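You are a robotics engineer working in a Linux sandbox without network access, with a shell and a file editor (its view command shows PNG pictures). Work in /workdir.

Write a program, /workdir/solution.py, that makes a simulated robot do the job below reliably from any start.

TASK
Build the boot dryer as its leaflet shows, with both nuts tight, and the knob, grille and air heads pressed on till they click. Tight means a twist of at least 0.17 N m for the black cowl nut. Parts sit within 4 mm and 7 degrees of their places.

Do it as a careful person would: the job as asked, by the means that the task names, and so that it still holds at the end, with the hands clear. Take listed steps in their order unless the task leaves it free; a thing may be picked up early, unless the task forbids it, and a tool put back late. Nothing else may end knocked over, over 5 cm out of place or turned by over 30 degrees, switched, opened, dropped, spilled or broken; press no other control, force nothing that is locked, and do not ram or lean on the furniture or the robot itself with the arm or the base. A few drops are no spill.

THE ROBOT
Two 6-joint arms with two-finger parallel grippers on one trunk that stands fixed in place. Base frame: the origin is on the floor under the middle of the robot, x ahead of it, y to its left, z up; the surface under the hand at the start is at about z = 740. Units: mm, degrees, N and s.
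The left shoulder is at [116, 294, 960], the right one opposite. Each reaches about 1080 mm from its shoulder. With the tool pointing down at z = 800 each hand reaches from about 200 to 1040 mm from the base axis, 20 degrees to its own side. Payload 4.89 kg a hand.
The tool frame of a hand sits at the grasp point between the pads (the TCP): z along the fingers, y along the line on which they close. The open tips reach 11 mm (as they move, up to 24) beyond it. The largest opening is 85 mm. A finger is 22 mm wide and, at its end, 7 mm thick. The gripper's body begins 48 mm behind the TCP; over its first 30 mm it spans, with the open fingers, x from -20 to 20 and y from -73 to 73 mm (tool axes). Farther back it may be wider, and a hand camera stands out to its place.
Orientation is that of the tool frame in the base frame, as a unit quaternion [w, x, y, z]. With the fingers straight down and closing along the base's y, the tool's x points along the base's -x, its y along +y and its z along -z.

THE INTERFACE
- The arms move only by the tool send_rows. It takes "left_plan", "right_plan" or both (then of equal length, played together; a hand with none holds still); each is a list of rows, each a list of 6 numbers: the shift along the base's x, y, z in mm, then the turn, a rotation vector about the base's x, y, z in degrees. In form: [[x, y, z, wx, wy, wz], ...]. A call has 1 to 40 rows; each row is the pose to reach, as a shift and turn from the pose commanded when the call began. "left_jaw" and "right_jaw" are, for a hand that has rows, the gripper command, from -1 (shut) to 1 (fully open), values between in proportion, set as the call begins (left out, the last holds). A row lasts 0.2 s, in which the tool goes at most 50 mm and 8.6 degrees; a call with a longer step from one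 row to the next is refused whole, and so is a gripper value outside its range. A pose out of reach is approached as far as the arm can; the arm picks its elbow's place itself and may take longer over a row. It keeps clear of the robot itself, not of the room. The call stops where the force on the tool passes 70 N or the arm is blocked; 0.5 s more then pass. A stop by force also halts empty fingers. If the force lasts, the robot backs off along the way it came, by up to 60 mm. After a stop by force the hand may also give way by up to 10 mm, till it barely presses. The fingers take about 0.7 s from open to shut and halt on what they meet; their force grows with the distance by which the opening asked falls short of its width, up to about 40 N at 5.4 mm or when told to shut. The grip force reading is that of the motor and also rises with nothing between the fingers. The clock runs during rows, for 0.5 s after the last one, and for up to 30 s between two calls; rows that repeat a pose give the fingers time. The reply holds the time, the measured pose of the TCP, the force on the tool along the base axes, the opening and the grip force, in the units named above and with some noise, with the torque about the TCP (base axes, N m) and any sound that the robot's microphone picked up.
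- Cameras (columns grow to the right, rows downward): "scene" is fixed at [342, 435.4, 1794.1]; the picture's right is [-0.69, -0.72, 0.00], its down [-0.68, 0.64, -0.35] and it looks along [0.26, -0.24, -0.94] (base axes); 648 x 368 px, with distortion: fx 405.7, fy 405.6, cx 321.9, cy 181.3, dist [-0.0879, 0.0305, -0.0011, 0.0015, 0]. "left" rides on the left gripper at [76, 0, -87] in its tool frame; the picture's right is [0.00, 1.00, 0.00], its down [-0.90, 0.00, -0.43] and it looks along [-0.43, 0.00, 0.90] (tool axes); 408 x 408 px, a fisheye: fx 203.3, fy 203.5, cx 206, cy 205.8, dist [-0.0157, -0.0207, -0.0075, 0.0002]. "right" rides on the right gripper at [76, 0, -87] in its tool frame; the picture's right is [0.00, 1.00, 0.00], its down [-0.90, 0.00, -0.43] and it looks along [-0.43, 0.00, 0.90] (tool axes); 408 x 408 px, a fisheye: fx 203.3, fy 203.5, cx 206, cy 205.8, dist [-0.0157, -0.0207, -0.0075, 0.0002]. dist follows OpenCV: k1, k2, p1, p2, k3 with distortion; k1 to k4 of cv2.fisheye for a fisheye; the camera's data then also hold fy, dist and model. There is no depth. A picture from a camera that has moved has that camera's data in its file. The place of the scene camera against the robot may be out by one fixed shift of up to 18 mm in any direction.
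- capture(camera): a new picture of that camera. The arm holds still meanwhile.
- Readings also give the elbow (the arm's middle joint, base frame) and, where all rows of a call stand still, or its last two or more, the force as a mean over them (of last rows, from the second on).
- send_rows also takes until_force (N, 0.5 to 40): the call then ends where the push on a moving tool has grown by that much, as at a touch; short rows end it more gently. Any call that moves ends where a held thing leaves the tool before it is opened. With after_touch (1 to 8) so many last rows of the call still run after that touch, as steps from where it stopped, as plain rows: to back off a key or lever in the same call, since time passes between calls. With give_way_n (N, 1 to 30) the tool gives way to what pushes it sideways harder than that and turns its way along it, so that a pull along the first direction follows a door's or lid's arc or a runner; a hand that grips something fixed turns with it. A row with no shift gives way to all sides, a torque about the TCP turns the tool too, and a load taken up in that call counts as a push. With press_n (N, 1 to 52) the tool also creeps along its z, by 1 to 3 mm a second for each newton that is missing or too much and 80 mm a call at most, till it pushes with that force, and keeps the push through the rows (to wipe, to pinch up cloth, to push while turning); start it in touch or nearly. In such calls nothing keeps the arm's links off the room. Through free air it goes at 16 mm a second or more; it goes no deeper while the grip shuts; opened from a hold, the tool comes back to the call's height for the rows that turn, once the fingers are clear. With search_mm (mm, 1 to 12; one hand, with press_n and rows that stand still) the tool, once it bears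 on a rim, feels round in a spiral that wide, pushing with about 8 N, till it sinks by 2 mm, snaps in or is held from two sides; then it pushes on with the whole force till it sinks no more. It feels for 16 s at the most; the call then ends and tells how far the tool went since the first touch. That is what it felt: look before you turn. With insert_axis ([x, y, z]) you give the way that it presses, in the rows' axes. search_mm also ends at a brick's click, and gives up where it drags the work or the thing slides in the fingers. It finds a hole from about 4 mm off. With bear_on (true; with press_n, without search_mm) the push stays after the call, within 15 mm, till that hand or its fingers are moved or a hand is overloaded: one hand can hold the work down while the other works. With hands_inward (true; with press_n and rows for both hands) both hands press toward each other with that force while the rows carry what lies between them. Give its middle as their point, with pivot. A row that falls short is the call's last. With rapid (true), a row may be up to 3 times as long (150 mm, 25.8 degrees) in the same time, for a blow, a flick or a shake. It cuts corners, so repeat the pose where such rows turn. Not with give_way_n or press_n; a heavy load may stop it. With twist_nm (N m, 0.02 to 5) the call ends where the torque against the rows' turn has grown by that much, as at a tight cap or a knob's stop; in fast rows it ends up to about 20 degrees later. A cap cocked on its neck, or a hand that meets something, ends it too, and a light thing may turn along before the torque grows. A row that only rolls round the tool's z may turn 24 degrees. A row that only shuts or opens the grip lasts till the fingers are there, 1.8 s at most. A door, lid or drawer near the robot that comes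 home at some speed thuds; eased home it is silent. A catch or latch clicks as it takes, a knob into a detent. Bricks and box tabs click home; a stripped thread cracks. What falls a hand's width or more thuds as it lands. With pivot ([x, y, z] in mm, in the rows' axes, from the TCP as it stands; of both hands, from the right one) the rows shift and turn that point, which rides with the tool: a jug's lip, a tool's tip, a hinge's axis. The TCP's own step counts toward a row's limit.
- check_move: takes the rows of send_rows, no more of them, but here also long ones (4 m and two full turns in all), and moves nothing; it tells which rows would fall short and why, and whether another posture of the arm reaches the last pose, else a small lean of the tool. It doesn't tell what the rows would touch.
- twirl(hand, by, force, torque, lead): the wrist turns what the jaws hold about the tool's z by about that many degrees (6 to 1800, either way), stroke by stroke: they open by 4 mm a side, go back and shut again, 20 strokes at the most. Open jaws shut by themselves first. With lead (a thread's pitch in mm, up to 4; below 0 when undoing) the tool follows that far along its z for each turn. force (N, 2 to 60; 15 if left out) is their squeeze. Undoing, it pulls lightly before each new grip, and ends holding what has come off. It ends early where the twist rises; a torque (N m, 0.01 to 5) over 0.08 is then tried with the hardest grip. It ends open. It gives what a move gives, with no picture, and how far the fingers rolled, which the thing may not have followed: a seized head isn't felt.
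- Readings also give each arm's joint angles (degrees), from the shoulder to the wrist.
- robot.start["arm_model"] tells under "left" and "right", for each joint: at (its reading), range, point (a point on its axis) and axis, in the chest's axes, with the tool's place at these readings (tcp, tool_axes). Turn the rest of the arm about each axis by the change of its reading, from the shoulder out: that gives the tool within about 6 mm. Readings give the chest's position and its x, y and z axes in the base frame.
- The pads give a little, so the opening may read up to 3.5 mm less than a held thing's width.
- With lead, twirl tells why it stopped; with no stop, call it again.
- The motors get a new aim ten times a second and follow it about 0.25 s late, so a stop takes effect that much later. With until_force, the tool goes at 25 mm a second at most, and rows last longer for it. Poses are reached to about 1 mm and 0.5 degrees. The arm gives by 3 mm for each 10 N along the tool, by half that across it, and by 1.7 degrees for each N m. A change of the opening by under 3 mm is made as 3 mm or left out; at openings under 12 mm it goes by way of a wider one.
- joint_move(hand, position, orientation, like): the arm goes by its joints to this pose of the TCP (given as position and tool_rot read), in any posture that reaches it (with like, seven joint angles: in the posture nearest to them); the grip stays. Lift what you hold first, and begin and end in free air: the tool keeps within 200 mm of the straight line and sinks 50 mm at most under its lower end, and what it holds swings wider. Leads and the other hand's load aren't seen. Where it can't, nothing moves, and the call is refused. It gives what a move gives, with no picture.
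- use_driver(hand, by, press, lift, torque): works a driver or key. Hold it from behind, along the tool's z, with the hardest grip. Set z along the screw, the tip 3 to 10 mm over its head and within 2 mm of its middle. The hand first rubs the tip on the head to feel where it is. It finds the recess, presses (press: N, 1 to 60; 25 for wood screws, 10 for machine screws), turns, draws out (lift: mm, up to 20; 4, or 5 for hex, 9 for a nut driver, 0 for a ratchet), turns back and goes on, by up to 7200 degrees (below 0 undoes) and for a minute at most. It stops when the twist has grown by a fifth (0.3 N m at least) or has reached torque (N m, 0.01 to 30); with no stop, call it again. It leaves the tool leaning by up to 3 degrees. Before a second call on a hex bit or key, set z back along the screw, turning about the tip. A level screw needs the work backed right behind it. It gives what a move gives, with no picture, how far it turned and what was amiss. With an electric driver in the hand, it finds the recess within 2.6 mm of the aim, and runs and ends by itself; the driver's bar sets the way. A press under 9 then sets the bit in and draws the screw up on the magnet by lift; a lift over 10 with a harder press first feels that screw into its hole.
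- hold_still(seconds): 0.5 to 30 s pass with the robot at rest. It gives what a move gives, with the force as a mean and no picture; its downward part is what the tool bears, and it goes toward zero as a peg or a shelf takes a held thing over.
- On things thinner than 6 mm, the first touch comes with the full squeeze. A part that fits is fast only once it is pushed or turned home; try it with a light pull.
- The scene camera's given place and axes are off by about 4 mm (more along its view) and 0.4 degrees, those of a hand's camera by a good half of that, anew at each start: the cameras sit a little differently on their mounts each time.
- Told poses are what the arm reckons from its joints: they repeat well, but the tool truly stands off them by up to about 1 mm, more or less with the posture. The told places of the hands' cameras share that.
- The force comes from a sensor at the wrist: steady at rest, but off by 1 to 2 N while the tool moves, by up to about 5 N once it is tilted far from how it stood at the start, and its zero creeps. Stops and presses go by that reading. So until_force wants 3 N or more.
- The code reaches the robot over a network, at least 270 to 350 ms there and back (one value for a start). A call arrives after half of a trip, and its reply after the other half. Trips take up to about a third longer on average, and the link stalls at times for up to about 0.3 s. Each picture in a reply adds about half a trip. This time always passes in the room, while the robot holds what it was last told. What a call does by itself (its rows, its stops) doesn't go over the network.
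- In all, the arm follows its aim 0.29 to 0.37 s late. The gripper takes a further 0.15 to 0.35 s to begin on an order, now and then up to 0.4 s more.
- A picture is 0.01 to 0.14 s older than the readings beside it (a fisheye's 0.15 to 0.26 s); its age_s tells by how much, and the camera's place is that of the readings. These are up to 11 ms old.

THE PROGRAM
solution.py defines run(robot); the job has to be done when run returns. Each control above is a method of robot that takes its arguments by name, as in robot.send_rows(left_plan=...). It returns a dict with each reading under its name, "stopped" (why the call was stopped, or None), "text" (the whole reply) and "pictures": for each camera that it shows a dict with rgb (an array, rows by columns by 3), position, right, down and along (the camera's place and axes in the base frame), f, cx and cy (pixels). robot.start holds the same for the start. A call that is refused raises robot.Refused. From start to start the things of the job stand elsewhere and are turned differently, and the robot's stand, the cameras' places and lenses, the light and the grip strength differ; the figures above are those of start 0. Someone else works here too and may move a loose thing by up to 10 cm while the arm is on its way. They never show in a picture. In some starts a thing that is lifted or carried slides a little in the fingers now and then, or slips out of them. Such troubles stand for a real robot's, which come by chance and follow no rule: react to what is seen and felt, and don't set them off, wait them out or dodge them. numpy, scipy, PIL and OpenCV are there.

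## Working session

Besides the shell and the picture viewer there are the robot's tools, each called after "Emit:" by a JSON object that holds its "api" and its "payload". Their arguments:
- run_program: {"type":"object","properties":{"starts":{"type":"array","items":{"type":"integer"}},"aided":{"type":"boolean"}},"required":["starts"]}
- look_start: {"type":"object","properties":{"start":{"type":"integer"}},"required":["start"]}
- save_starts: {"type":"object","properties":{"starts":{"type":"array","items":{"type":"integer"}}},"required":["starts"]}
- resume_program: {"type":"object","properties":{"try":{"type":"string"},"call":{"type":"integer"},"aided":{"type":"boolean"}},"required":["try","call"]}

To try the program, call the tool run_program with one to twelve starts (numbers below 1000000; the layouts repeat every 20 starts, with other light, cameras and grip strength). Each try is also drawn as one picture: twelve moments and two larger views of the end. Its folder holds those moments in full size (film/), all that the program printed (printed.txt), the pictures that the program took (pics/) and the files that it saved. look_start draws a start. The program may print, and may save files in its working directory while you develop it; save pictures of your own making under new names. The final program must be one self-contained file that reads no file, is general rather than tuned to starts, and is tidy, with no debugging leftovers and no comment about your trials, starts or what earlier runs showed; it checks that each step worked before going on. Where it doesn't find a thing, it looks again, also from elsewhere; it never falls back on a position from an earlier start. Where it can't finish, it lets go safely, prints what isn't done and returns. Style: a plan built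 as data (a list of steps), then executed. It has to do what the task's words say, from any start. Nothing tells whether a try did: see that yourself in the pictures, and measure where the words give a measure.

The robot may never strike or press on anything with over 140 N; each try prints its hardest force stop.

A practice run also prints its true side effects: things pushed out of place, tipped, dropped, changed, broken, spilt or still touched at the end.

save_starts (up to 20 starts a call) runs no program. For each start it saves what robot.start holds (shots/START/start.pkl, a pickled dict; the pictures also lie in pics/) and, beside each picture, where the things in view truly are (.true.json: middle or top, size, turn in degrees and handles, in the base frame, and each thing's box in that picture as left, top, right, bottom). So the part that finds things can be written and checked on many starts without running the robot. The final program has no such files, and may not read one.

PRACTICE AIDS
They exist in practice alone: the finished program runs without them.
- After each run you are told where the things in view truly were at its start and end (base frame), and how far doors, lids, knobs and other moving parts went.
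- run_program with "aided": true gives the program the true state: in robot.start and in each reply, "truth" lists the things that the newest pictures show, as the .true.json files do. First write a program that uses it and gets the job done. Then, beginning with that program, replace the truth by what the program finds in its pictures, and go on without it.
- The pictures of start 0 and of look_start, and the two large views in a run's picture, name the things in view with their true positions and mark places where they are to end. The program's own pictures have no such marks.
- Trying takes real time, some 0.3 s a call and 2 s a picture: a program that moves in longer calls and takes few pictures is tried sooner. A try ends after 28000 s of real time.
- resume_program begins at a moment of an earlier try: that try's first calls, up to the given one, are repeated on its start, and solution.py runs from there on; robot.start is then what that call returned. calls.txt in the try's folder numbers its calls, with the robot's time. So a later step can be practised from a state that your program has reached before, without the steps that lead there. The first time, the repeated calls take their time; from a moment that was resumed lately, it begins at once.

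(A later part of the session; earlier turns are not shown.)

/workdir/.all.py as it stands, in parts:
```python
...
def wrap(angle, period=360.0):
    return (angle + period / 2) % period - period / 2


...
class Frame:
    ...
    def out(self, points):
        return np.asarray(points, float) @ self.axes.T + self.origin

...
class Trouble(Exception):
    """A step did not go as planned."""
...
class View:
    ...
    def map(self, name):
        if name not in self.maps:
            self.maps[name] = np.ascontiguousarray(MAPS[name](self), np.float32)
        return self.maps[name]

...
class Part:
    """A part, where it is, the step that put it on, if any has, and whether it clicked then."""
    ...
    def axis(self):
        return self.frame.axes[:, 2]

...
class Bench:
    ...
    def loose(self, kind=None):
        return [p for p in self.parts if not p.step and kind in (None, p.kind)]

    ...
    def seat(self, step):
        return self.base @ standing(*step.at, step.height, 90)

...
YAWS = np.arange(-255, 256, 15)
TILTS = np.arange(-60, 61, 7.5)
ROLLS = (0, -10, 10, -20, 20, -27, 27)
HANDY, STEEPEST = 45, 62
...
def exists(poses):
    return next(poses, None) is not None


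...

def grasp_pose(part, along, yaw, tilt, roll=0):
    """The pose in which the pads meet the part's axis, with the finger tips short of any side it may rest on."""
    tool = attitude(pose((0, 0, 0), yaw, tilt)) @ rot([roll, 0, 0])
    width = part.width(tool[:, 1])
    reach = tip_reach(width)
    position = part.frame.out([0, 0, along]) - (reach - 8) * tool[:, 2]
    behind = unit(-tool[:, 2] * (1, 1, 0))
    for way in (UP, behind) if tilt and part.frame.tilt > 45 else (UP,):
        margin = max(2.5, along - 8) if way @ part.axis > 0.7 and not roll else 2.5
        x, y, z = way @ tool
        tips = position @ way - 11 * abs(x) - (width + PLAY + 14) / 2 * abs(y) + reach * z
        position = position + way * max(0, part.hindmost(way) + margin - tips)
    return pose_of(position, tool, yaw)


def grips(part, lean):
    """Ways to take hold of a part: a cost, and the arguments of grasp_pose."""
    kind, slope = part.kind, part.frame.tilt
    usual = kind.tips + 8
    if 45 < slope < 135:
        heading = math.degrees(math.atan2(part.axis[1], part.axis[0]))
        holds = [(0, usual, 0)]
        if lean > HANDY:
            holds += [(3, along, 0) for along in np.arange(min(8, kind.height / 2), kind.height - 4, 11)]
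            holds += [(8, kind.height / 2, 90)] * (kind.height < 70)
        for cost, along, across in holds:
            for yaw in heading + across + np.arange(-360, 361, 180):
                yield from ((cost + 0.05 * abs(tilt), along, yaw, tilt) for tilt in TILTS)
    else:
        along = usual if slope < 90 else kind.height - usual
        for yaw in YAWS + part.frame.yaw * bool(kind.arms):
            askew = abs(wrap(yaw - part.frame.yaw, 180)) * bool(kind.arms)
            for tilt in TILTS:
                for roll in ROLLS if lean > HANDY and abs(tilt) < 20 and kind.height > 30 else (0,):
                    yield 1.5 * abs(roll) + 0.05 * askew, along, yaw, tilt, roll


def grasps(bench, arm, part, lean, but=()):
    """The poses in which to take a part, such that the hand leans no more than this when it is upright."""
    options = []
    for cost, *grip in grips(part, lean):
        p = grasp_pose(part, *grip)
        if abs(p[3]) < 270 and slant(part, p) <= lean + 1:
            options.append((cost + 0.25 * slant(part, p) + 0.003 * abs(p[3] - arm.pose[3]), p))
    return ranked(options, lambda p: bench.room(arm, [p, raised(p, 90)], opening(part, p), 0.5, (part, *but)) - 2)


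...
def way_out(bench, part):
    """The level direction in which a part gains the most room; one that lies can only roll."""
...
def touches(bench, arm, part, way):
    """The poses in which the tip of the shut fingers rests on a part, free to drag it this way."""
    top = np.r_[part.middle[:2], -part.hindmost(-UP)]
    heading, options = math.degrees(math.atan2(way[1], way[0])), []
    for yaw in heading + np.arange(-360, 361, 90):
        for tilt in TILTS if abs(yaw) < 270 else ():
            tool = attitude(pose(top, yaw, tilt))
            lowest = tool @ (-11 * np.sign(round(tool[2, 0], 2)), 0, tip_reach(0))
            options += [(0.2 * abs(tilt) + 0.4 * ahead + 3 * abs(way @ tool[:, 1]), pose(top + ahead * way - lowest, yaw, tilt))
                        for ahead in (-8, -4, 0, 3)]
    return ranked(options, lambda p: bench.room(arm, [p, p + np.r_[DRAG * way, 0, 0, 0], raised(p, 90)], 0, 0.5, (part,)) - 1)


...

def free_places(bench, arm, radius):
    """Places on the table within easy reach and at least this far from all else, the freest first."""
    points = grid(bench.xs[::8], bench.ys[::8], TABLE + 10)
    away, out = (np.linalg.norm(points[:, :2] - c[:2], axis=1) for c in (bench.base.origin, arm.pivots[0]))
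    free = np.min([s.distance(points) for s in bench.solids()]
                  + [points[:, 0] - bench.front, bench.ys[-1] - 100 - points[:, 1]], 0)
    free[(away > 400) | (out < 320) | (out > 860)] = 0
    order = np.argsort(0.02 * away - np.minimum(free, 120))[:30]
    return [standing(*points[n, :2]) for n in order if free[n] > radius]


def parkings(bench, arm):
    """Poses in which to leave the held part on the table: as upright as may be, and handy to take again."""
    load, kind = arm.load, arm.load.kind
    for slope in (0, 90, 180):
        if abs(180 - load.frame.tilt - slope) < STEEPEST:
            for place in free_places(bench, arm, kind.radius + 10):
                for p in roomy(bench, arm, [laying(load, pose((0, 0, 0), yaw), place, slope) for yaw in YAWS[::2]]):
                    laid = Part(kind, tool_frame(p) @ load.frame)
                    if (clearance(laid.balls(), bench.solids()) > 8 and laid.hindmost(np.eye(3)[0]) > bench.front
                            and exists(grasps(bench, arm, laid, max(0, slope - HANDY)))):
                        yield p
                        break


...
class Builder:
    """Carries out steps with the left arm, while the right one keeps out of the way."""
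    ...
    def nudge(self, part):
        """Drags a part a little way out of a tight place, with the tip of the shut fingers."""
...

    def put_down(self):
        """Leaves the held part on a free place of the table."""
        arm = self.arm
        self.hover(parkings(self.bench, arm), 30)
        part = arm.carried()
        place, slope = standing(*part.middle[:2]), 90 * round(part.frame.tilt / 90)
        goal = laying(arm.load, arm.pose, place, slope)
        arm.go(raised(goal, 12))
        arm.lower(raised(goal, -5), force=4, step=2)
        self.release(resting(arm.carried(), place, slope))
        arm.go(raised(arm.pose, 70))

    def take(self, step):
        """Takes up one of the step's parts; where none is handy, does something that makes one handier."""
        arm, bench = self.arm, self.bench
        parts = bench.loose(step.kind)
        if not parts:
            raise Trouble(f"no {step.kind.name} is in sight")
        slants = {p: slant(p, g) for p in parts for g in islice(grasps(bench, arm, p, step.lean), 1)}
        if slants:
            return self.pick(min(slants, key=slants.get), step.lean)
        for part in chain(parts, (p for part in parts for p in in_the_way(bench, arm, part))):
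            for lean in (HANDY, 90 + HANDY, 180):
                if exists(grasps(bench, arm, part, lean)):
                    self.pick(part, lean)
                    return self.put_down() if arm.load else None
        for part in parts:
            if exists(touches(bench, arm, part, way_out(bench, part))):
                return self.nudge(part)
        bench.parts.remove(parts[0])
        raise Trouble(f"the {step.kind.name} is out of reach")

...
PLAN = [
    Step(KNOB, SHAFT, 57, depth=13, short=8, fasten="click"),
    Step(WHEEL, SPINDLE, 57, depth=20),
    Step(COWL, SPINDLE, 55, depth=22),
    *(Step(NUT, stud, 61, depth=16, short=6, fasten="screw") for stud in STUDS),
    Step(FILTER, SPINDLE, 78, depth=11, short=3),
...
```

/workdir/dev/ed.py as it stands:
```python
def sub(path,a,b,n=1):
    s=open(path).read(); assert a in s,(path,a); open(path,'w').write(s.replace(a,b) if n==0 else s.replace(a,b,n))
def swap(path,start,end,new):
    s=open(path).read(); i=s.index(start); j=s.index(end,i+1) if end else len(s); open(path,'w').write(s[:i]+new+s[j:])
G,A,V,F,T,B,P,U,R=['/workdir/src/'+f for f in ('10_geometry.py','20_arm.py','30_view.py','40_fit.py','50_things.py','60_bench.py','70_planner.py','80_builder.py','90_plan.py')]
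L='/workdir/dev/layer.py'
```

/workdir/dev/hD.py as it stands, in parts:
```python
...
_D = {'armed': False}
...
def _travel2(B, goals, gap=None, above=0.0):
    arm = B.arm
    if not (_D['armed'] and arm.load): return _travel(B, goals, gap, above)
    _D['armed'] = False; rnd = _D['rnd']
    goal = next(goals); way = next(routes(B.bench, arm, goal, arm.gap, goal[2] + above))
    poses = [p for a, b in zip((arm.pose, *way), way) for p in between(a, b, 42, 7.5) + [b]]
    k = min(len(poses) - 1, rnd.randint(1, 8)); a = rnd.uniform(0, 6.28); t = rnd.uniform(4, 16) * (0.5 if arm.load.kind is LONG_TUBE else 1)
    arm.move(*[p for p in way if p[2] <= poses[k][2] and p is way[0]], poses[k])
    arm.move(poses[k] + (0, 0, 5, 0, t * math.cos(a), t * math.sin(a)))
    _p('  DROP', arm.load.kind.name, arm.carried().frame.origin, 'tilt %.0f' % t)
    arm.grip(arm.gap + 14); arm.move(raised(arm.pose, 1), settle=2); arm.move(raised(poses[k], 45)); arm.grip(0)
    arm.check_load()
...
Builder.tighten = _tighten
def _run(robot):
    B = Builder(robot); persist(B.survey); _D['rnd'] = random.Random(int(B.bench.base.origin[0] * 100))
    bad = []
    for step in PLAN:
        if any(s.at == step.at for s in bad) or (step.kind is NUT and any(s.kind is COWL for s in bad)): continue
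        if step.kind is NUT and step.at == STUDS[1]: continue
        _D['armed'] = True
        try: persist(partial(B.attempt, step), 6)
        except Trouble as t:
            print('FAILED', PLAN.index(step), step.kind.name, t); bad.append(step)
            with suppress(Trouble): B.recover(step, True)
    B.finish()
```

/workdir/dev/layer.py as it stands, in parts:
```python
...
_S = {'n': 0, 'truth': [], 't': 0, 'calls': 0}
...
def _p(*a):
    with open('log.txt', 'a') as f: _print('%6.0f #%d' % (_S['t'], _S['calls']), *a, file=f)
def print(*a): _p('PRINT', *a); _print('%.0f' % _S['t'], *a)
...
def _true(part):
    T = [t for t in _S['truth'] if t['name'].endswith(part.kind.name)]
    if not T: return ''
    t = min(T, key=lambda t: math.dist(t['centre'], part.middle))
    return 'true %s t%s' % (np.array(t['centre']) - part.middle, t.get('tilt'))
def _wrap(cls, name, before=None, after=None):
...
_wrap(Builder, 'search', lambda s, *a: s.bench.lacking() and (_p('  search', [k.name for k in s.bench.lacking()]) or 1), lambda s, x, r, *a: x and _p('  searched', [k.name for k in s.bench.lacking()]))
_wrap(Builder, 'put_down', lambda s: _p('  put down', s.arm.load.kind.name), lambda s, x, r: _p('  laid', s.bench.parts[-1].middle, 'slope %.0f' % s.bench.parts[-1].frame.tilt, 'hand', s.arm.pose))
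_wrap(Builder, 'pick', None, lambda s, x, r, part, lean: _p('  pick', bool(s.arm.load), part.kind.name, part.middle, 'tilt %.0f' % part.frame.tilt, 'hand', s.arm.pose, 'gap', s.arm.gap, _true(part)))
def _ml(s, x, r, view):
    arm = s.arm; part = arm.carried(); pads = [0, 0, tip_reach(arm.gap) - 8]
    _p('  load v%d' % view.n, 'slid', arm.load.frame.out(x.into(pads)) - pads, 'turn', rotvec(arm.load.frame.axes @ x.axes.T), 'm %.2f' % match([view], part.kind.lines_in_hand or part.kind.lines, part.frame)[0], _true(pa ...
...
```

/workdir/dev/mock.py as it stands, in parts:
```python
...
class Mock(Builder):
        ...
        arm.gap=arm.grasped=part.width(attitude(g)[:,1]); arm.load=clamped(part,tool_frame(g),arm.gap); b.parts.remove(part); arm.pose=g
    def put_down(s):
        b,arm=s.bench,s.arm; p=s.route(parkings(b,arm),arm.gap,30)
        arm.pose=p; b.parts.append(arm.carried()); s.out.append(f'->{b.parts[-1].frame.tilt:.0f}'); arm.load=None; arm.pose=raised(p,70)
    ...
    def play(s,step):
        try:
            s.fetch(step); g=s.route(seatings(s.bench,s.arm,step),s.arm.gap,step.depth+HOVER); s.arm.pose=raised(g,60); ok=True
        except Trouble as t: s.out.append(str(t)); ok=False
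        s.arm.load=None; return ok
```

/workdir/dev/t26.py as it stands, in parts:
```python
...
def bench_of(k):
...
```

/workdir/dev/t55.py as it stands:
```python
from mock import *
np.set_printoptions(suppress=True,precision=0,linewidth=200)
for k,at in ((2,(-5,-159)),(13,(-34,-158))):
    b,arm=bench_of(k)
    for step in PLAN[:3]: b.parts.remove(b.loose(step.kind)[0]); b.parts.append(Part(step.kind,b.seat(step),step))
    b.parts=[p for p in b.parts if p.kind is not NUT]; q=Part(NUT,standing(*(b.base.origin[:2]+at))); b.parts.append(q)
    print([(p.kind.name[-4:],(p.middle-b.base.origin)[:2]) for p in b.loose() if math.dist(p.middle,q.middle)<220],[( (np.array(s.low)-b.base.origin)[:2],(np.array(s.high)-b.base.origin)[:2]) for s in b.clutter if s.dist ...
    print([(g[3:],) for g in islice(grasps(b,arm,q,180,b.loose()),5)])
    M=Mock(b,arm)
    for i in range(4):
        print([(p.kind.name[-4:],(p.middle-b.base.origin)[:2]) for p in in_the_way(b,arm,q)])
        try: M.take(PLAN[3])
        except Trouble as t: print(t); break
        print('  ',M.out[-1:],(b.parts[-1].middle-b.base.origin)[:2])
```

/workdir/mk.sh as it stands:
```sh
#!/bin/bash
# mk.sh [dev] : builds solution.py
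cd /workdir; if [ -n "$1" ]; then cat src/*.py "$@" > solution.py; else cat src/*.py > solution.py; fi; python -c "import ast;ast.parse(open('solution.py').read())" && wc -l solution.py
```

```bash
cd /workdir/dev; export OMP_NUM_THREADS=1; cat > e17.py <<'E'
from ed import *
sub(P,"def grasp_pose(part, along, yaw, tilt, roll=0):","def grasp_pose(part, along, yaw, tilt, roll=0, aside=0):")
sub(P,"    position = part.frame.out([0, 0, along]) - (reach - 8) * tool[:, 2]\n","    position = part.frame.out([0, 0, along]) + tool @ (aside, 0, 8 - reach)\n")
swap(P,"def grips(","def grasps(",'''def grips(part, lean):
    """Ways to take hold of a part: a cost, and the arguments of grasp_pose. A wide lean allows odd ones too."""
    kind, slope, odd = part.kind, part.frame.tilt, lean > HANDY
    usual = kind.tips + 8
    if 45 < slope < 135:
        heading = math.degrees(math.atan2(part.axis[1], part.axis[0]))
        holds = [(0, usual, 0, 0)]
        if odd:
            holds += [(3, along, 0, 0) for along in np.arange(min(8, kind.height / 2), kind.height - 4, 11)]
            holds += [(8 + abs(aside), kind.height / 2, 90, aside) for aside in (0, -5, 5) if kind.height < 70]
        for cost, along, across, aside in holds:
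            for yaw in heading + across + np.arange(-360, 361, 180):
                yield from ((cost + 0.05 * abs(tilt), along, yaw, tilt, 0, aside) for tilt in TILTS)
    else:
        along = usual if slope < 90 else kind.height - usual
        oddities = [(0, -5), (0, 5)] + [(roll, 0) for roll in ROLLS if kind.height > 30]
        for yaw in YAWS + part.frame.yaw * bool(kind.arms):
            askew = abs(wrap(yaw - part.frame.yaw, 180)) * bool(kind.arms)
            for tilt in TILTS:
                for roll, aside in [(0, 0)] + oddities * (odd and abs(tilt) < 20):
                    yield 1.5 * abs(roll) + abs(aside) + 0.05 * askew, along, yaw, tilt, roll, aside


''')
sub(P,"ROLLS = (0, -10, 10, -20, 20, -27, 27)","ROLLS = (-10, 10, -20, 20, -27, 27)")
sub(P,"for ahead in (-8, -4, 0, 3)]","for ahead in (-8, -4, 0, 4, 7)]")
sub(P,'''def free_places(bench, arm, radius):
    """Places on the table within easy reach and at least this far from all else, the freest first."""''','''def free_places(bench, arm, radius, shunned):
    """Places on the table within easy reach, this far from all else and off the shunned parts; the freest first."""''')
sub(P,'''    order = np.argsort(0.02 * away''','''    for part in shunned:
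        free[np.linalg.norm(points - part.middle, axis=1) < 250] = 0
    order = np.argsort(0.02 * away''')
sub(P,"def parkings(bench, arm):","def parkings(bench, arm, shunned):")
sub(P,"free_places(bench, arm, kind.radius + 10)","free_places(bench, arm, kind.radius + 10, shunned)")
sub(U,'''    def put_down(self):
        """Leaves the held part on a free place of the table."""''','''    def put_down(self, shunned=()):
        """Leaves the held part on a free place of the table, away from the shunned parts."""''')
sub(U,"parkings(self.bench, arm), 30)","parkings(self.bench, arm, shunned), 30)")
sub(U,"return self.put_down() if arm.load else None","return self.put_down(() if part in parts else parts[:1]) if arm.load else None")
sub('/workdir/dev/mock.py',"def put_down(s):","def put_down(s,sh=()):")
sub('/workdir/dev/mock.py',"parkings(b,arm)","parkings(b,arm,sh)")
sub(L,"lambda s: _p('  put down'","lambda s, *a: _p('  put down'")
sub(L,"lambda s, x, r: _p('  laid'","lambda s, x, r, *a: _p('  laid'")
sub(L,"def _ml(","_wrap(Builder, 'nudge', lambda s, part: part.middle, lambda s, x, r, part: _p('  nudge', part.kind.name, x, '->', part.middle, 'hand', s.arm.pose, _true(part)))\ndef _ml(")
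sub(L,"lambda s, x, r, part, lean: _p('  pick'","lambda s, x, r, part, lean: _p('  pick'")
E
python e17.py; python t55.py; cat > t56.py <<'E'
from mock import *
for k in map(int,sys.argv[1:]):
    b,arm=bench_of(k); M=Mock(b,arm); t=time.time()
    for step in PLAN:
        M.play(step); b.parts.append(Part(step.kind,b.seat(step),step))
    print(k,round(time.time()-t),'s','; '.join(M.out),flush=True)
E
python t56.py 0 1 2 3 4 5 6 7 8 9 > a.txt & python t56.py 10 11 12 13 14 15 16 17 18 19 > b.txt; wait; cat a.txt b.txt
```

```text
[('tube', array([ 139., -282.])), ('tube', array([  24., -272.])), ('head', array([-173., -134.])), ('idge', array([  60., -218.])), ('idge', array([ -50., -202.])), (' nut', array([  -5., -159.]))] []
0 16 s filte s15t15; cartr s22t22; cartr s30t30; tube s22t22
10 13 s knob s22t22; ->0; cowl s7t7; nut s7t7; tube s22t22; head s7t7
11 9 s head s15t15
12 12 s knob s15t15; nut s22t22; cartr s22t22
13 12 s knob s7t7; nut s30t30; ->0; cartr s7t7
14 10 s wheel s7t7; nut s22t22; cartr s7t7; tube s7t7
15 8 s nut s7t7; tube s7t7
16 13 s cartr s30t30; head s15t15
17 15 s nut s15t15; cartr s7t7; cartr s15t15; tube s22t22; head s7t7; head s22t22
18 8 s nut s15t15
19 10 s knob s15t15; tube s22t22; head s7t7Traceback (most recent call last):
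  File "/workdir/dev/t55.py", line 8, in <module>
    print([(g[3:],) for g in islice(grasps(b,arm,q,180,b.loose()),5)])
                                    ~~~~~~^^^^^^^^^^^^^^^^^^^^^^^
  File "/workdir/.all.py", line 1213, in grasps
    for cost, *grip in grips(part, lean):
                       ~~~~~^^^^^^^^^^^^
  File "/workdir/.all.py", line 1206, in grips
    for roll, aside in [(0, 0)] + oddities * (odd and abs(tilt) < 20):
                                  ~~~~~~~~~^~~~~~~~~~~~~~~~~~~~~~~~~~
TypeError: can't multiply sequence by non-int of type 'numpy.bool'
Traceback (most recent call last):
  File "/workdir/dev/t56.py", line 5, in <module>
    M.play(step); b.parts.append(Part(step.kind,b.seat(step),step))
    ~~~~~~^^^^^^
  File "/workdir/dev/mock.py", line 20, in play
    s.fetch(step); g=s.route(seatings(s.bench,s.arm,step),s.arm.gap,step.depth+HOVER); s.arm.pose=raised(g,60); ok=True
    ~~~~~~~^^^^^^
  File "/workdir/.all.py", line 1592, in fetch
    self.take(step)
    ~~~~~~~~~^^^^^^
  File "/workdir/.all.py", line 1578, in take
    if exists(grasps(bench, arm, part, lean)):
              ~~~~~~^^^^^^^^^^^^^^^^^^^^^^^^
  File "/workdir/.all.py", line 1213, in grasps
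    for cost, *grip in grips(part, lean):
                       ~~~~~^^^^^^^^^^^^
  File "/workdir/.all.py", line 1206, in grips
    for roll, aside in [(0, 0)] + oddities * (odd and abs(tilt) < 20):
                                  ~~~~~~~~~^~~~~~~~~~~~~~~~~~~~~~~~~~
TypeError: can't multiply sequence by non-int of type 'numpy.bool'
```

```bash
cd /workdir/dev; export OMP_NUM_THREADS=1; python - <<'E'
from ed import *
sub(P,"[(0, 0)] + oddities * (odd and abs(tilt) < 20):","[(0, 0), *oddities] if odd and abs(tilt) < 20 else [(0, 0)]:")
H='/workdir/dev/hD.py'
sub(H,"t = rnd.uniform(4, 16)","t = rnd.uniform(2, 10)")
sub(H,"goal = next(goals); way","goal = next(goals, None)\n    if goal is None: raise Trouble('no goal')\n    way")
sub(H,"def _run(robot):","""_take = Builder.take
def _take2(B, step):
    if _S['t'] > _D['until']: raise Trouble('time')
    for p in B.bench.loose(step.kind):
        if 45 < p.frame.tilt < 135 and _D['nudges'] > 0 and exists(touches(B.bench, B.arm, p, way_out(B.bench, p))):
            _D['nudges'] -= 1; return B.nudge(p)
    return _take(B, step)
Builder.take = _take2
_approach = Builder.approach
def _approach2(B, part, *a):
    m = part.middle; r = _approach(B, part, *a)
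    if math.dist(m, part.middle) > 3: _p('  shifted', part.kind.name, part.middle - m)
    return r
Builder.approach = _approach2
def _run(robot):""")
sub(H,"        _D['armed'] = True\n","        if _S['t'] > 2600: break\n        _D['armed'] = True; _D['until'] = _S['t'] + 600; _D['nudges'] = 1 if PLAN.index(step) % 2 == 0 else 0\n")
sub(H,"step), 6)","step), 4)")
E
python t55.py | cut -c1-200;  python t56.py 0 1 2 3 4 > a.txt & python t56.py 5 6 7 8 9 > b.txt; wait; cat a.txt b.txt; cd ..; ./mk.sh dev/layer.py dev/hD.py
```

```text
[('tube', array([ 139., -282.])), ('tube', array([  24., -272.])), ('head', array([-173., -134.])), ('idge', array([  60., -218.])), ('idge', array([ -50., -202.])), (' nut', array([  -5., -159.]))] [
[(array([90., 15., -0.]),), (array([-90.,  15.,   0.]),), (array([90.,  7., -0.]),), (array([-90.,   7.,   0.]),), (array([-90.,  60.,   0.]),)]
[('tube', array([  24., -272.]))]
   ['->0'] [-164.  228.]
[('tube', array([  24., -272.]))]
   ['->0'] [-40.  35.]
[('tube', array([  24., -272.]))]
no cowl nut is in sight
[('tube', array([  82., -314.])), ('tube', array([ -77., -219.])), ('head', array([  65., -247.])), ('idge', array([-228., -164.])), ('idge', array([-231., -119.])), ('ille', array([-103., -349.])), (
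[(array([90., 15., -0.]),), (array([-90.,  15.,   0.]),), (array([90.,  7., -0.]),), (array([-90.,   7.,   0.]),)]
[]
   ['->0'] [-164.  -28.]
[]
   ['->0'] [-40.  35.]
[]
no cowl nut is in sight
0 15 s filte s15t15; cartr s22t22; cartr s30t30; tube s22t22
1 29 s nut s15t15; cartr s7t7; cartr s20t20; ->0; tube s15t15; head s30t30
2 10 s tube s22t22; head s7t7; head s7t7
3 9 s cowl s15t15; nut s7t7; cartr s7t7; tube s15t15
4 15 s nut s7t7; filte s30t30; ->0; cartr s7t7; tube s30t30; head s22t22
5 8 s nut s7t7; tube s7t7; head s7t7
6 13 s knob s7t7; nut s15t15; cartr s15t15; tube s15t15; head s15t15
7 13 s cartr s30t30; tube s22t22; head s15t15
8 13 s nut s7t7; nut s15t15; cartr s7t7; tube s15t15; head s30t30
9 9 s nut s22t22; filte s7t7; head s7t7
1911 solution.py
```

Emit:
{"api": "run_program", "payload": {"starts": [123,126,131,134], "aided": true}}

```text
start 123: the program ran to its end; ended at 2178 s after 1173 calls; force stops 0; side effects: none; picture: runs/019_start123/film.png
truly, at the start (base frame, mm): fan wheel middle [322.0, 313.0, 747.0], turned 33.0 degrees; fan cowl middle [247.0, 514.0, 757.0], turned -91.0 degrees; dust filter middle [297.0, 647.0, 748.0], turned 31.0 degrees; cedar cartridge middle [322.0, 476.0, 761.0], turned -54.0 degrees; long air tube middle [593.0, 324.0, 810.0], turned 105.0 degrees; cedar cartridge middle [296.0, 42.0, 761.0], turned -21.0 degrees; long air tube middle [355.0, 73.0, 810.0], turned 13.0 degrees; cedar cartridge middle [595.0, 625.0, 761.0], turned 146.0 degrees; short air tube middle [618.0, 671.0, 785.0], turned 88.0 degrees; cedar cartridge middle [487.0, -14.0, 761.0], turned -8.0 degrees; short air tube middle [670.0, 64.0, 785.0], turned 89.0 degrees; fan grille middle [456.0, 53.0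, 749.0], turned -96.0 degrees; heat knob middle [394.0, 578.0, 749.0], turned -124.0 degrees; black cowl nut middle [310.0, 381.0, 747.0], turned -50.0 degrees; black cowl nut middle [374.0, -57.0, 747.0], turned -36.0 degrees; air head middle [490.0, 624.0, 762.0], turned 56.0 degrees
truly, at the end (base frame, mm): fan cowl middle [434.0, 336.0, 812.0], turned 90.0 degrees; dust filter middle [433.0, 335.0, 826.0], turned 32.0 degrees; long air tube middle [519.0, 337.0, 871.0], turned 105.0 degrees; long air tube middle [251.0, -8.0, 754.0], turned -21.0 degrees; short air tube middle [519.0, 188.0, 846.0], turned 87.0 degrees; cedar cartridge middle [519.0, 411.0, 816.0], turned 90.0 degrees; short air tube middle [518.0, 263.0, 846.0], turned 130.0 degrees; fan grille middle [434.0, 336.0, 830.0], turned -91.0 degrees; heat knob middle [433.0, 188.0, 806.0], turned -128.0 degrees; black cowl nut middle [310.0, 381.0, 747.0], turned -50.0 degrees; black cowl nut middle [433.0, 269.0, 814.0], turned 121.0 degrees; air head middle [519.0, 188.0, 899.0], turned 55.0 degrees; air head middle [369.0, -83.0, 762.0], turned -50.0 degrees; air head middle [518.0, 263.0, 899.0], turned -98.0 degrees; air head middle [519.0, 337.0, 949.0], turned -140.0 degrees; heel riser middle [351.0, -656.0, 746.0], turned -90.0 degrees
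67 Trying again: the heat knob slipped out of the fingers.
160 Trying again: the fan wheel slipped out of the fingers.
257 Trying again: the fan cowl slipped out of the fingers.
357 Trying again: the cowl nut slipped out of the fingers.
448 Trying again: the dust filter slipped out of the fingers.
541 Trying again: the fan grille slipped out of the fingers.
635 Trying again: the cedar cartridge slipped out of the fingers.
748 Trying again: the cedar cartridge slipped out of the fingers.
841 Trying again: the cedar cartridge slipped out of the fingers.
952 Trying again: the fingers did not get hold of the cedar cartridge.
1092 Trying again: the cedar cartridge slipped out of the fingers.
1171 Trying again: the fingers did not get hold of the cedar cartridge.
1228 Trying again: the cedar cartridge slipped out of the fingers.
1377 Trying again: the short air tube slipped out of the fingers.
1494 Trying again: the short air tube slipped out of the fingers.
1622 Trying again: the long air tube slipped out of the fingers.
1708 Trying again: there is no free way.
1711 Trying again: there is no free way.
1726 Trying again: the fingers did not get hold of the long air tube.
1761 FAILED 14 long air tube there is no free way
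1792 Trying again: the air head slipped out of the fingers.
1912 Trying again: the air head slipped out of the fingers.
2026 Trying again: the air head slipped out of the fingers.
2061 Trying again: there is no free way.

start 126: the program ran to its end; ended at 2697 s after 1434 calls; force stops 0; side effects: none; picture: runs/019_start126/film.png
truly, at the start (base frame, mm): fan wheel middle [476.0, 212.0, 747.0], turned -149.0 degrees; fan cowl middle [478.0, 344.0, 757.0], turned 94.0 degrees; dust filter middle [474.0, 110.0, 748.0], turned -99.0 degrees; cedar cartridge middle [706.0, 531.0, 761.0], turned 1.0 degrees; long air tube middle [616.0, 390.0, 810.0], turned 62.0 degrees; cedar cartridge middle [543.0, -163.0, 761.0], turned -123.0 degrees; long air tube middle [596.0, -117.0, 810.0], turned 112.0 degrees; cedar cartridge middle [764.0, 390.0, 761.0], turned 156.0 degrees; short air tube middle [720.0, 392.0, 785.0], turned 93.0 degrees; cedar cartridge middle [799.0, 118.0, 761.0], turned 169.0 degrees; short air tube middle [891.0, -34.0, 785.0], turned 137.0 degrees; fan grille middle [537.0, -19.0, 749.0], turned -50.0 degrees; heat knob middle [559.0, 421.0, 749.0], turned -88.0 degrees; black cowl nut middle [802.0, 509.0, 747.0], turned 89.0 degrees; black cowl nut middle [460.0, -39.0, 747.0], turned -27.0 degrees; air head middle [682.0, 454.0, 762.0], turned 51.0 degrees
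truly, at the end (base frame, mm): fan wheel middle [634.0, 235.0, 804.0], turned -152.0 degrees; fan cowl middle [508.0, 255.0, 757.0], turned 126.0 degrees; dust filter middle [474.0, 110.0, 748.0], turned -99.0 degrees; cedar cartridge middle [719.0, 163.0, 816.0], turned 9.0 degrees; long air tube middle [616.0, 390.0, 810.0], turned 62.0 degrees; cedar cartridge middle [719.0, 311.0, 816.0], turned -129.0 degrees; long air tube middle [596.0, -117.0, 810.0], turned 112.0 degrees; short air tube middle [787.0, 265.0, 755.0], turned -177.0 degrees; cedar cartridge middle [718.0, 237.0, 816.0], turned 10.0 degrees; short air tube middle [719.0, 89.0, 846.0], turned 137.0 degrees; fan grille middle [537.0, -19.0, 749.0], turned -50.0 degrees; heat knob middle [559.0, 421.0, 749.0], turned -88.0 degrees; black cowl nut middle [802.0, 509.0, 747.0], turned 89.0 degrees; black cowl nut middle [460.0, -39.0, 747.0], turned -27.0 degrees; air head middle [682.0, 454.0, 762.0], turned 51.0 degrees; air head middle [675.0, -19.0, 762.0], turned 50.0 degrees
594 Trying again: the heat knob could not be taken.
642 Trying again: time.
644 Trying again: time.
646 FAILED 0 heat knob time
672 Trying again: the fan wheel slipped out of the fingers.
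768 Trying again: the fan cowl slipped out of the fingers.
1193 Trying again: the fan cowl slipped out of the fingers.
1377 Trying again: time.
1380 FAILED 2 fan cowl time
1406 Trying again: the cedar cartridge slipped out of the fingers.
1521 Trying again: the cedar cartridge slipped out of the fingers.
1616 Trying again: the cedar cartridge slipped out of the fingers.
1704 Trying again: the cedar cartridge slipped out of the fingers.
1883 Trying again: the cedar cartridge slipped out of the fingers.
2008 Trying again: the short air tube slipped out of the fingers.
2186 Trying again: the short air tube slipped out of the fingers.
2449 Trying again: the short air tube could not be taken.
2687 Trying again: the short air tube could not be taken.
2689 FAILED 12 short air tube time

start 131: the program ran to its end; ended at 2737 s after 1521 calls; force stops 0; side effects: air head on the floor; picture: runs/019_start131/film.png
truly, at the start (base frame, mm): fan wheel middle [371.0, -146.0, 747.0], turned 115.0 degrees; fan cowl middle [430.0, 190.0, 757.0], turned -83.0 degrees; dust filter middle [415.0, 52.0, 748.0], turned 51.0 degrees; cedar cartridge middle [347.0, 392.0, 761.0], turned -70.0 degrees; long air tube middle [519.0, 462.0, 810.0], turned 147.0 degrees; cedar cartridge middle [348.0, 69.0, 761.0], turned -164.0 degrees; long air tube middle [488.0, -85.0, 810.0], turned 145.0 degrees; cedar cartridge middle [450.0, 405.0, 761.0], turned -61.0 degrees; short air tube middle [633.0, 453.0, 785.0], turned -137.0 degrees; cedar cartridge middle [707.0, 206.0, 761.0], turned -130.0 degrees; short air tube middle [451.0, -18.0, 785.0], turned 78.0 degrees; fan grille middle [659.0, -21.0, 749.0], turned -3.0 degrees; heat knob middle [395.0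, 349.0, 749.0], turned -16.0 degrees; black cowl nut middle [662.0, 395.0, 747.0], turned -38.0 degrees; black cowl nut middle [526.0, -142.0, 747.0], turned -138.0 degrees; air head middle [696.0, 524.0, 762.0], turned -165.0 degrees
truly, at the end (base frame, mm): fan wheel middle [534.0, 235.0, 804.0], turned 121.0 degrees; fan cowl middle [469.0, 200.0, 768.0], turned -97.0 degrees; dust filter middle [415.0, 52.0, 748.0], turned 51.0 degrees; long air tube middle [619.0, 236.0, 871.0], turned 147.0 degrees; cedar cartridge middle [163.0, 142.0, 56.0], turned -84.0 degrees; long air tube middle [448.0, -178.0, 766.0], turned 176.0 degrees; short air tube middle [619.0, 162.0, 846.0], turned -150.0 degrees; short air tube middle [619.0, 89.0, 846.0], turned 77.0 degrees; fan grille middle [659.0, -21.0, 749.0], turned -3.0 degrees; heat knob middle [534.0, 88.0, 806.0], turned -2.0 degrees; black cowl nut middle [526.0, -142.0, 747.0], turned -138.0 degrees; air head middle [619.0, 162.0, 899.0], turned -161.0 degrees; air head middle [177.0, 28.0, 65.0], turned 47.0 degrees; air head middle [619.0, 89.0, 899.0], turned 152.0 degrees; heel riser middle [451.0, -756.0, 746.0], turned -90.0 degrees; brass thumb nut middle [369.0, -384.0, 747.0], turned 90.0 degrees
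68 Trying again: the heat knob slipped out of the fingers.
164 Trying again: the fan wheel slipped out of the fingers.
258 Trying again: the fan cowl slipped out of the fingers.
329 Trying again: no fan cowl is in sight.
392 Trying again: no fan cowl is in sight.
490 FAILED 2 fan cowl no fan cowl is in sight
580 Trying again: the cedar cartridge slipped out of the fingers.
753 Trying again: the cedar cartridge slipped out of the fingers.
879 Trying again: the cedar cartridge slipped out of the fingers.
1043 Trying again: there is no free way.
1206 Trying again: no cedar cartridge is in sight.
1277 Trying again: no cedar cartridge is in sight.
1344 Trying again: no cedar cartridge is in sight.
1408 FAILED 10 cedar cartridge no cedar cartridge is in sight
1531 Trying again: the short air tube slipped out of the fingers.
1825 Trying again: the short air tube slipped out of the fingers.
2044 Trying again: the long air tube slipped out of the fingers.
2168 Trying again: the air head slipped out of the fingers.
2327 Trying again: the air head slipped out of the fingers.
2430 Trying again: no air head is in sight.
2501 Trying again: no air head is in sight.
2595 Trying again: no air head is in sight.
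2661 FAILED 17 air head no air head is in sight

start 134: the program ran to its end; ended at 2618 s after 1462 calls; force stops 0; side effects: cedar on the floor; picture: runs/019_start134/film.png
truly, at the start (base frame, mm): fan wheel middle [784.0, -37.0, 747.0], turned 34.0 degrees; fan cowl middle [401.0, 216.0, 757.0], turned -113.0 degrees; dust filter middle [437.0, 392.0, 748.0], turned -102.0 degrees; cedar cartridge middle [360.0, 480.0, 761.0], turned 156.0 degrees; long air tube middle [428.0, 530.0, 810.0], turned 180.0 degrees; cedar cartridge middle [701.0, -49.0, 761.0], turned -56.0 degrees; long air tube middle [517.0, -62.0, 810.0], turned 177.0 degrees; cedar cartridge middle [679.0, 482.0, 761.0], turned -98.0 degrees; short air tube middle [443.0, 454.0, 785.0], turned -162.0 degrees; cedar cartridge middle [623.0, -128.0, 761.0], turned 100.0 degrees; short air tube middle [445.0, -156.0, 785.0], turned -48.0 degrees; fan grille middle [403.0, 83.0, 749.0], turned -167.0 degrees; heat knob middle [501.0, 483.0, 749.0], turned -92.0 degrees; black cowl nut middle [568.0, 566.0, 747.0], turned 169.0 degrees; black cowl nut middle [445.0, -15.0, 747.0], turned -109.0 degrees; air head middle [349.0, 376.0, 762.0], turned -31.0 degrees
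truly, at the end (base frame, mm): fan cowl middle [534.0, 235.0, 812.0], turned -90.0 degrees; dust filter middle [534.0, 234.0, 826.0], turned -107.0 degrees; cedar cartridge middle [358.0, 517.0, 10.0], turned -102.0 degrees; long air tube middle [619.0, 236.0, 871.0], turned 179.0 degrees; long air tube middle [450.0, 26.0, 755.0], turned -127.0 degrees; short air tube middle [618.0, 162.0, 846.0], turned 60.0 degrees; short air tube middle [619.0, 89.0, 846.0], turned -48.0 degrees; fan grille middle [534.0, 235.0, 830.0], turned -166.0 degrees; heat knob middle [534.0, 88.0, 806.0], turned 139.0 degrees; black cowl nut middle [568.0, 566.0, 747.0], turned 169.0 degrees; black cowl nut middle [534.0, 169.0, 814.0], turned -97.0 degrees; air head middle [619.0, 89.0, 899.0], turned -31.0 degrees; air head middle [592.0, -87.0, 762.0], turned 114.0 degrees; air head middle [622.0, 452.0, 762.0], turned -95.0 degrees; air head middle [637.0, -29.0, 762.0], turned 144.0 degrees; heel riser middle [451.0, -756.0, 746.0], turned -90.0 degrees
68 Trying again: the heat knob slipped out of the fingers.
292 Trying again: the fan wheel slipped out of the fingers.
368 Trying again: there is no free way.
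458 Trying again: the fan cowl slipped out of the fingers.
552 Trying again: the cowl nut slipped out of the fingers.
639 Trying again: the dust filter slipped out of the fingers.
729 Trying again: the fan grille slipped out of the fingers.
830 Trying again: the cedar cartridge slipped out of the fingers.
944 Trying again: the cedar cartridge slipped out of the fingers.
1115 Trying again: the cedar cartridge slipped out of the fingers.
1287 Trying again: the fingers did not get hold of the cedar cartridge.
1469 Trying again: no cedar cartridge is in sight.
1533 Trying again: no cedar cartridge is in sight.
1593 Trying again: no cedar cartridge is in sight.
1652 FAILED 10 cedar cartridge no cedar cartridge is in sight
1736 Trying again: the short air tube slipped out of the fingers.
2041 Trying again: the short air tube slipped out of the fingers.
2221 Trying again: the long air tube slipped out of the fingers.
2370 Trying again: the air head slipped out of the fingers.
```

```bash
cd /workdir && ls && ls runs | tail -20 && wc -l src/*.py && cat dev/lg.sh && cat mk.sh
```

```text
data
dev
mk.sh
pics
runs
shots
solution.py
src
src_old
src_old2
start0
015_start116
015_start117
015_start118
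015_start119
016_start102
016_start109
016_start111
016_start118
017_start100
017_start101
017_start117
017_start119
018_start120
018_start122
018_start125
018_start127
019_start123
019_start126
019_start131
019_start134
   15 src/00_head.py
  159 src/10_geometry.py
  206 src/20_arm.py
  141 src/30_view.py
  149 src/40_fit.py
  198 src/50_things.py
  269 src/60_bench.py
  211 src/70_planner.py
  390 src/80_builder.py
   40 src/90_plan.py
 1778 total
#!/bin/bash
# lg.sh run from to : condensed log
awk -v a=${2:-0} -v b=${3:-99999} '$1>=a && $1<=b' /workdir/runs/$1/log.txt | grep -v "lower err\|check_move\|until_f\|locate v\|  search \[" | sed 's/  */ /g; s/Trying again: //' | cut -c1-${4:-170}
#!/bin/bash
# mk.sh [dev] : builds solution.py
cd /workdir; if [ -n "$1" ]; then cat src/*.py "$@" > solution.py; else cat src/*.py > solution.py; fi; python -c "import ast;ast.parse(open('solution.py').read())" && wc -l solution.py
```

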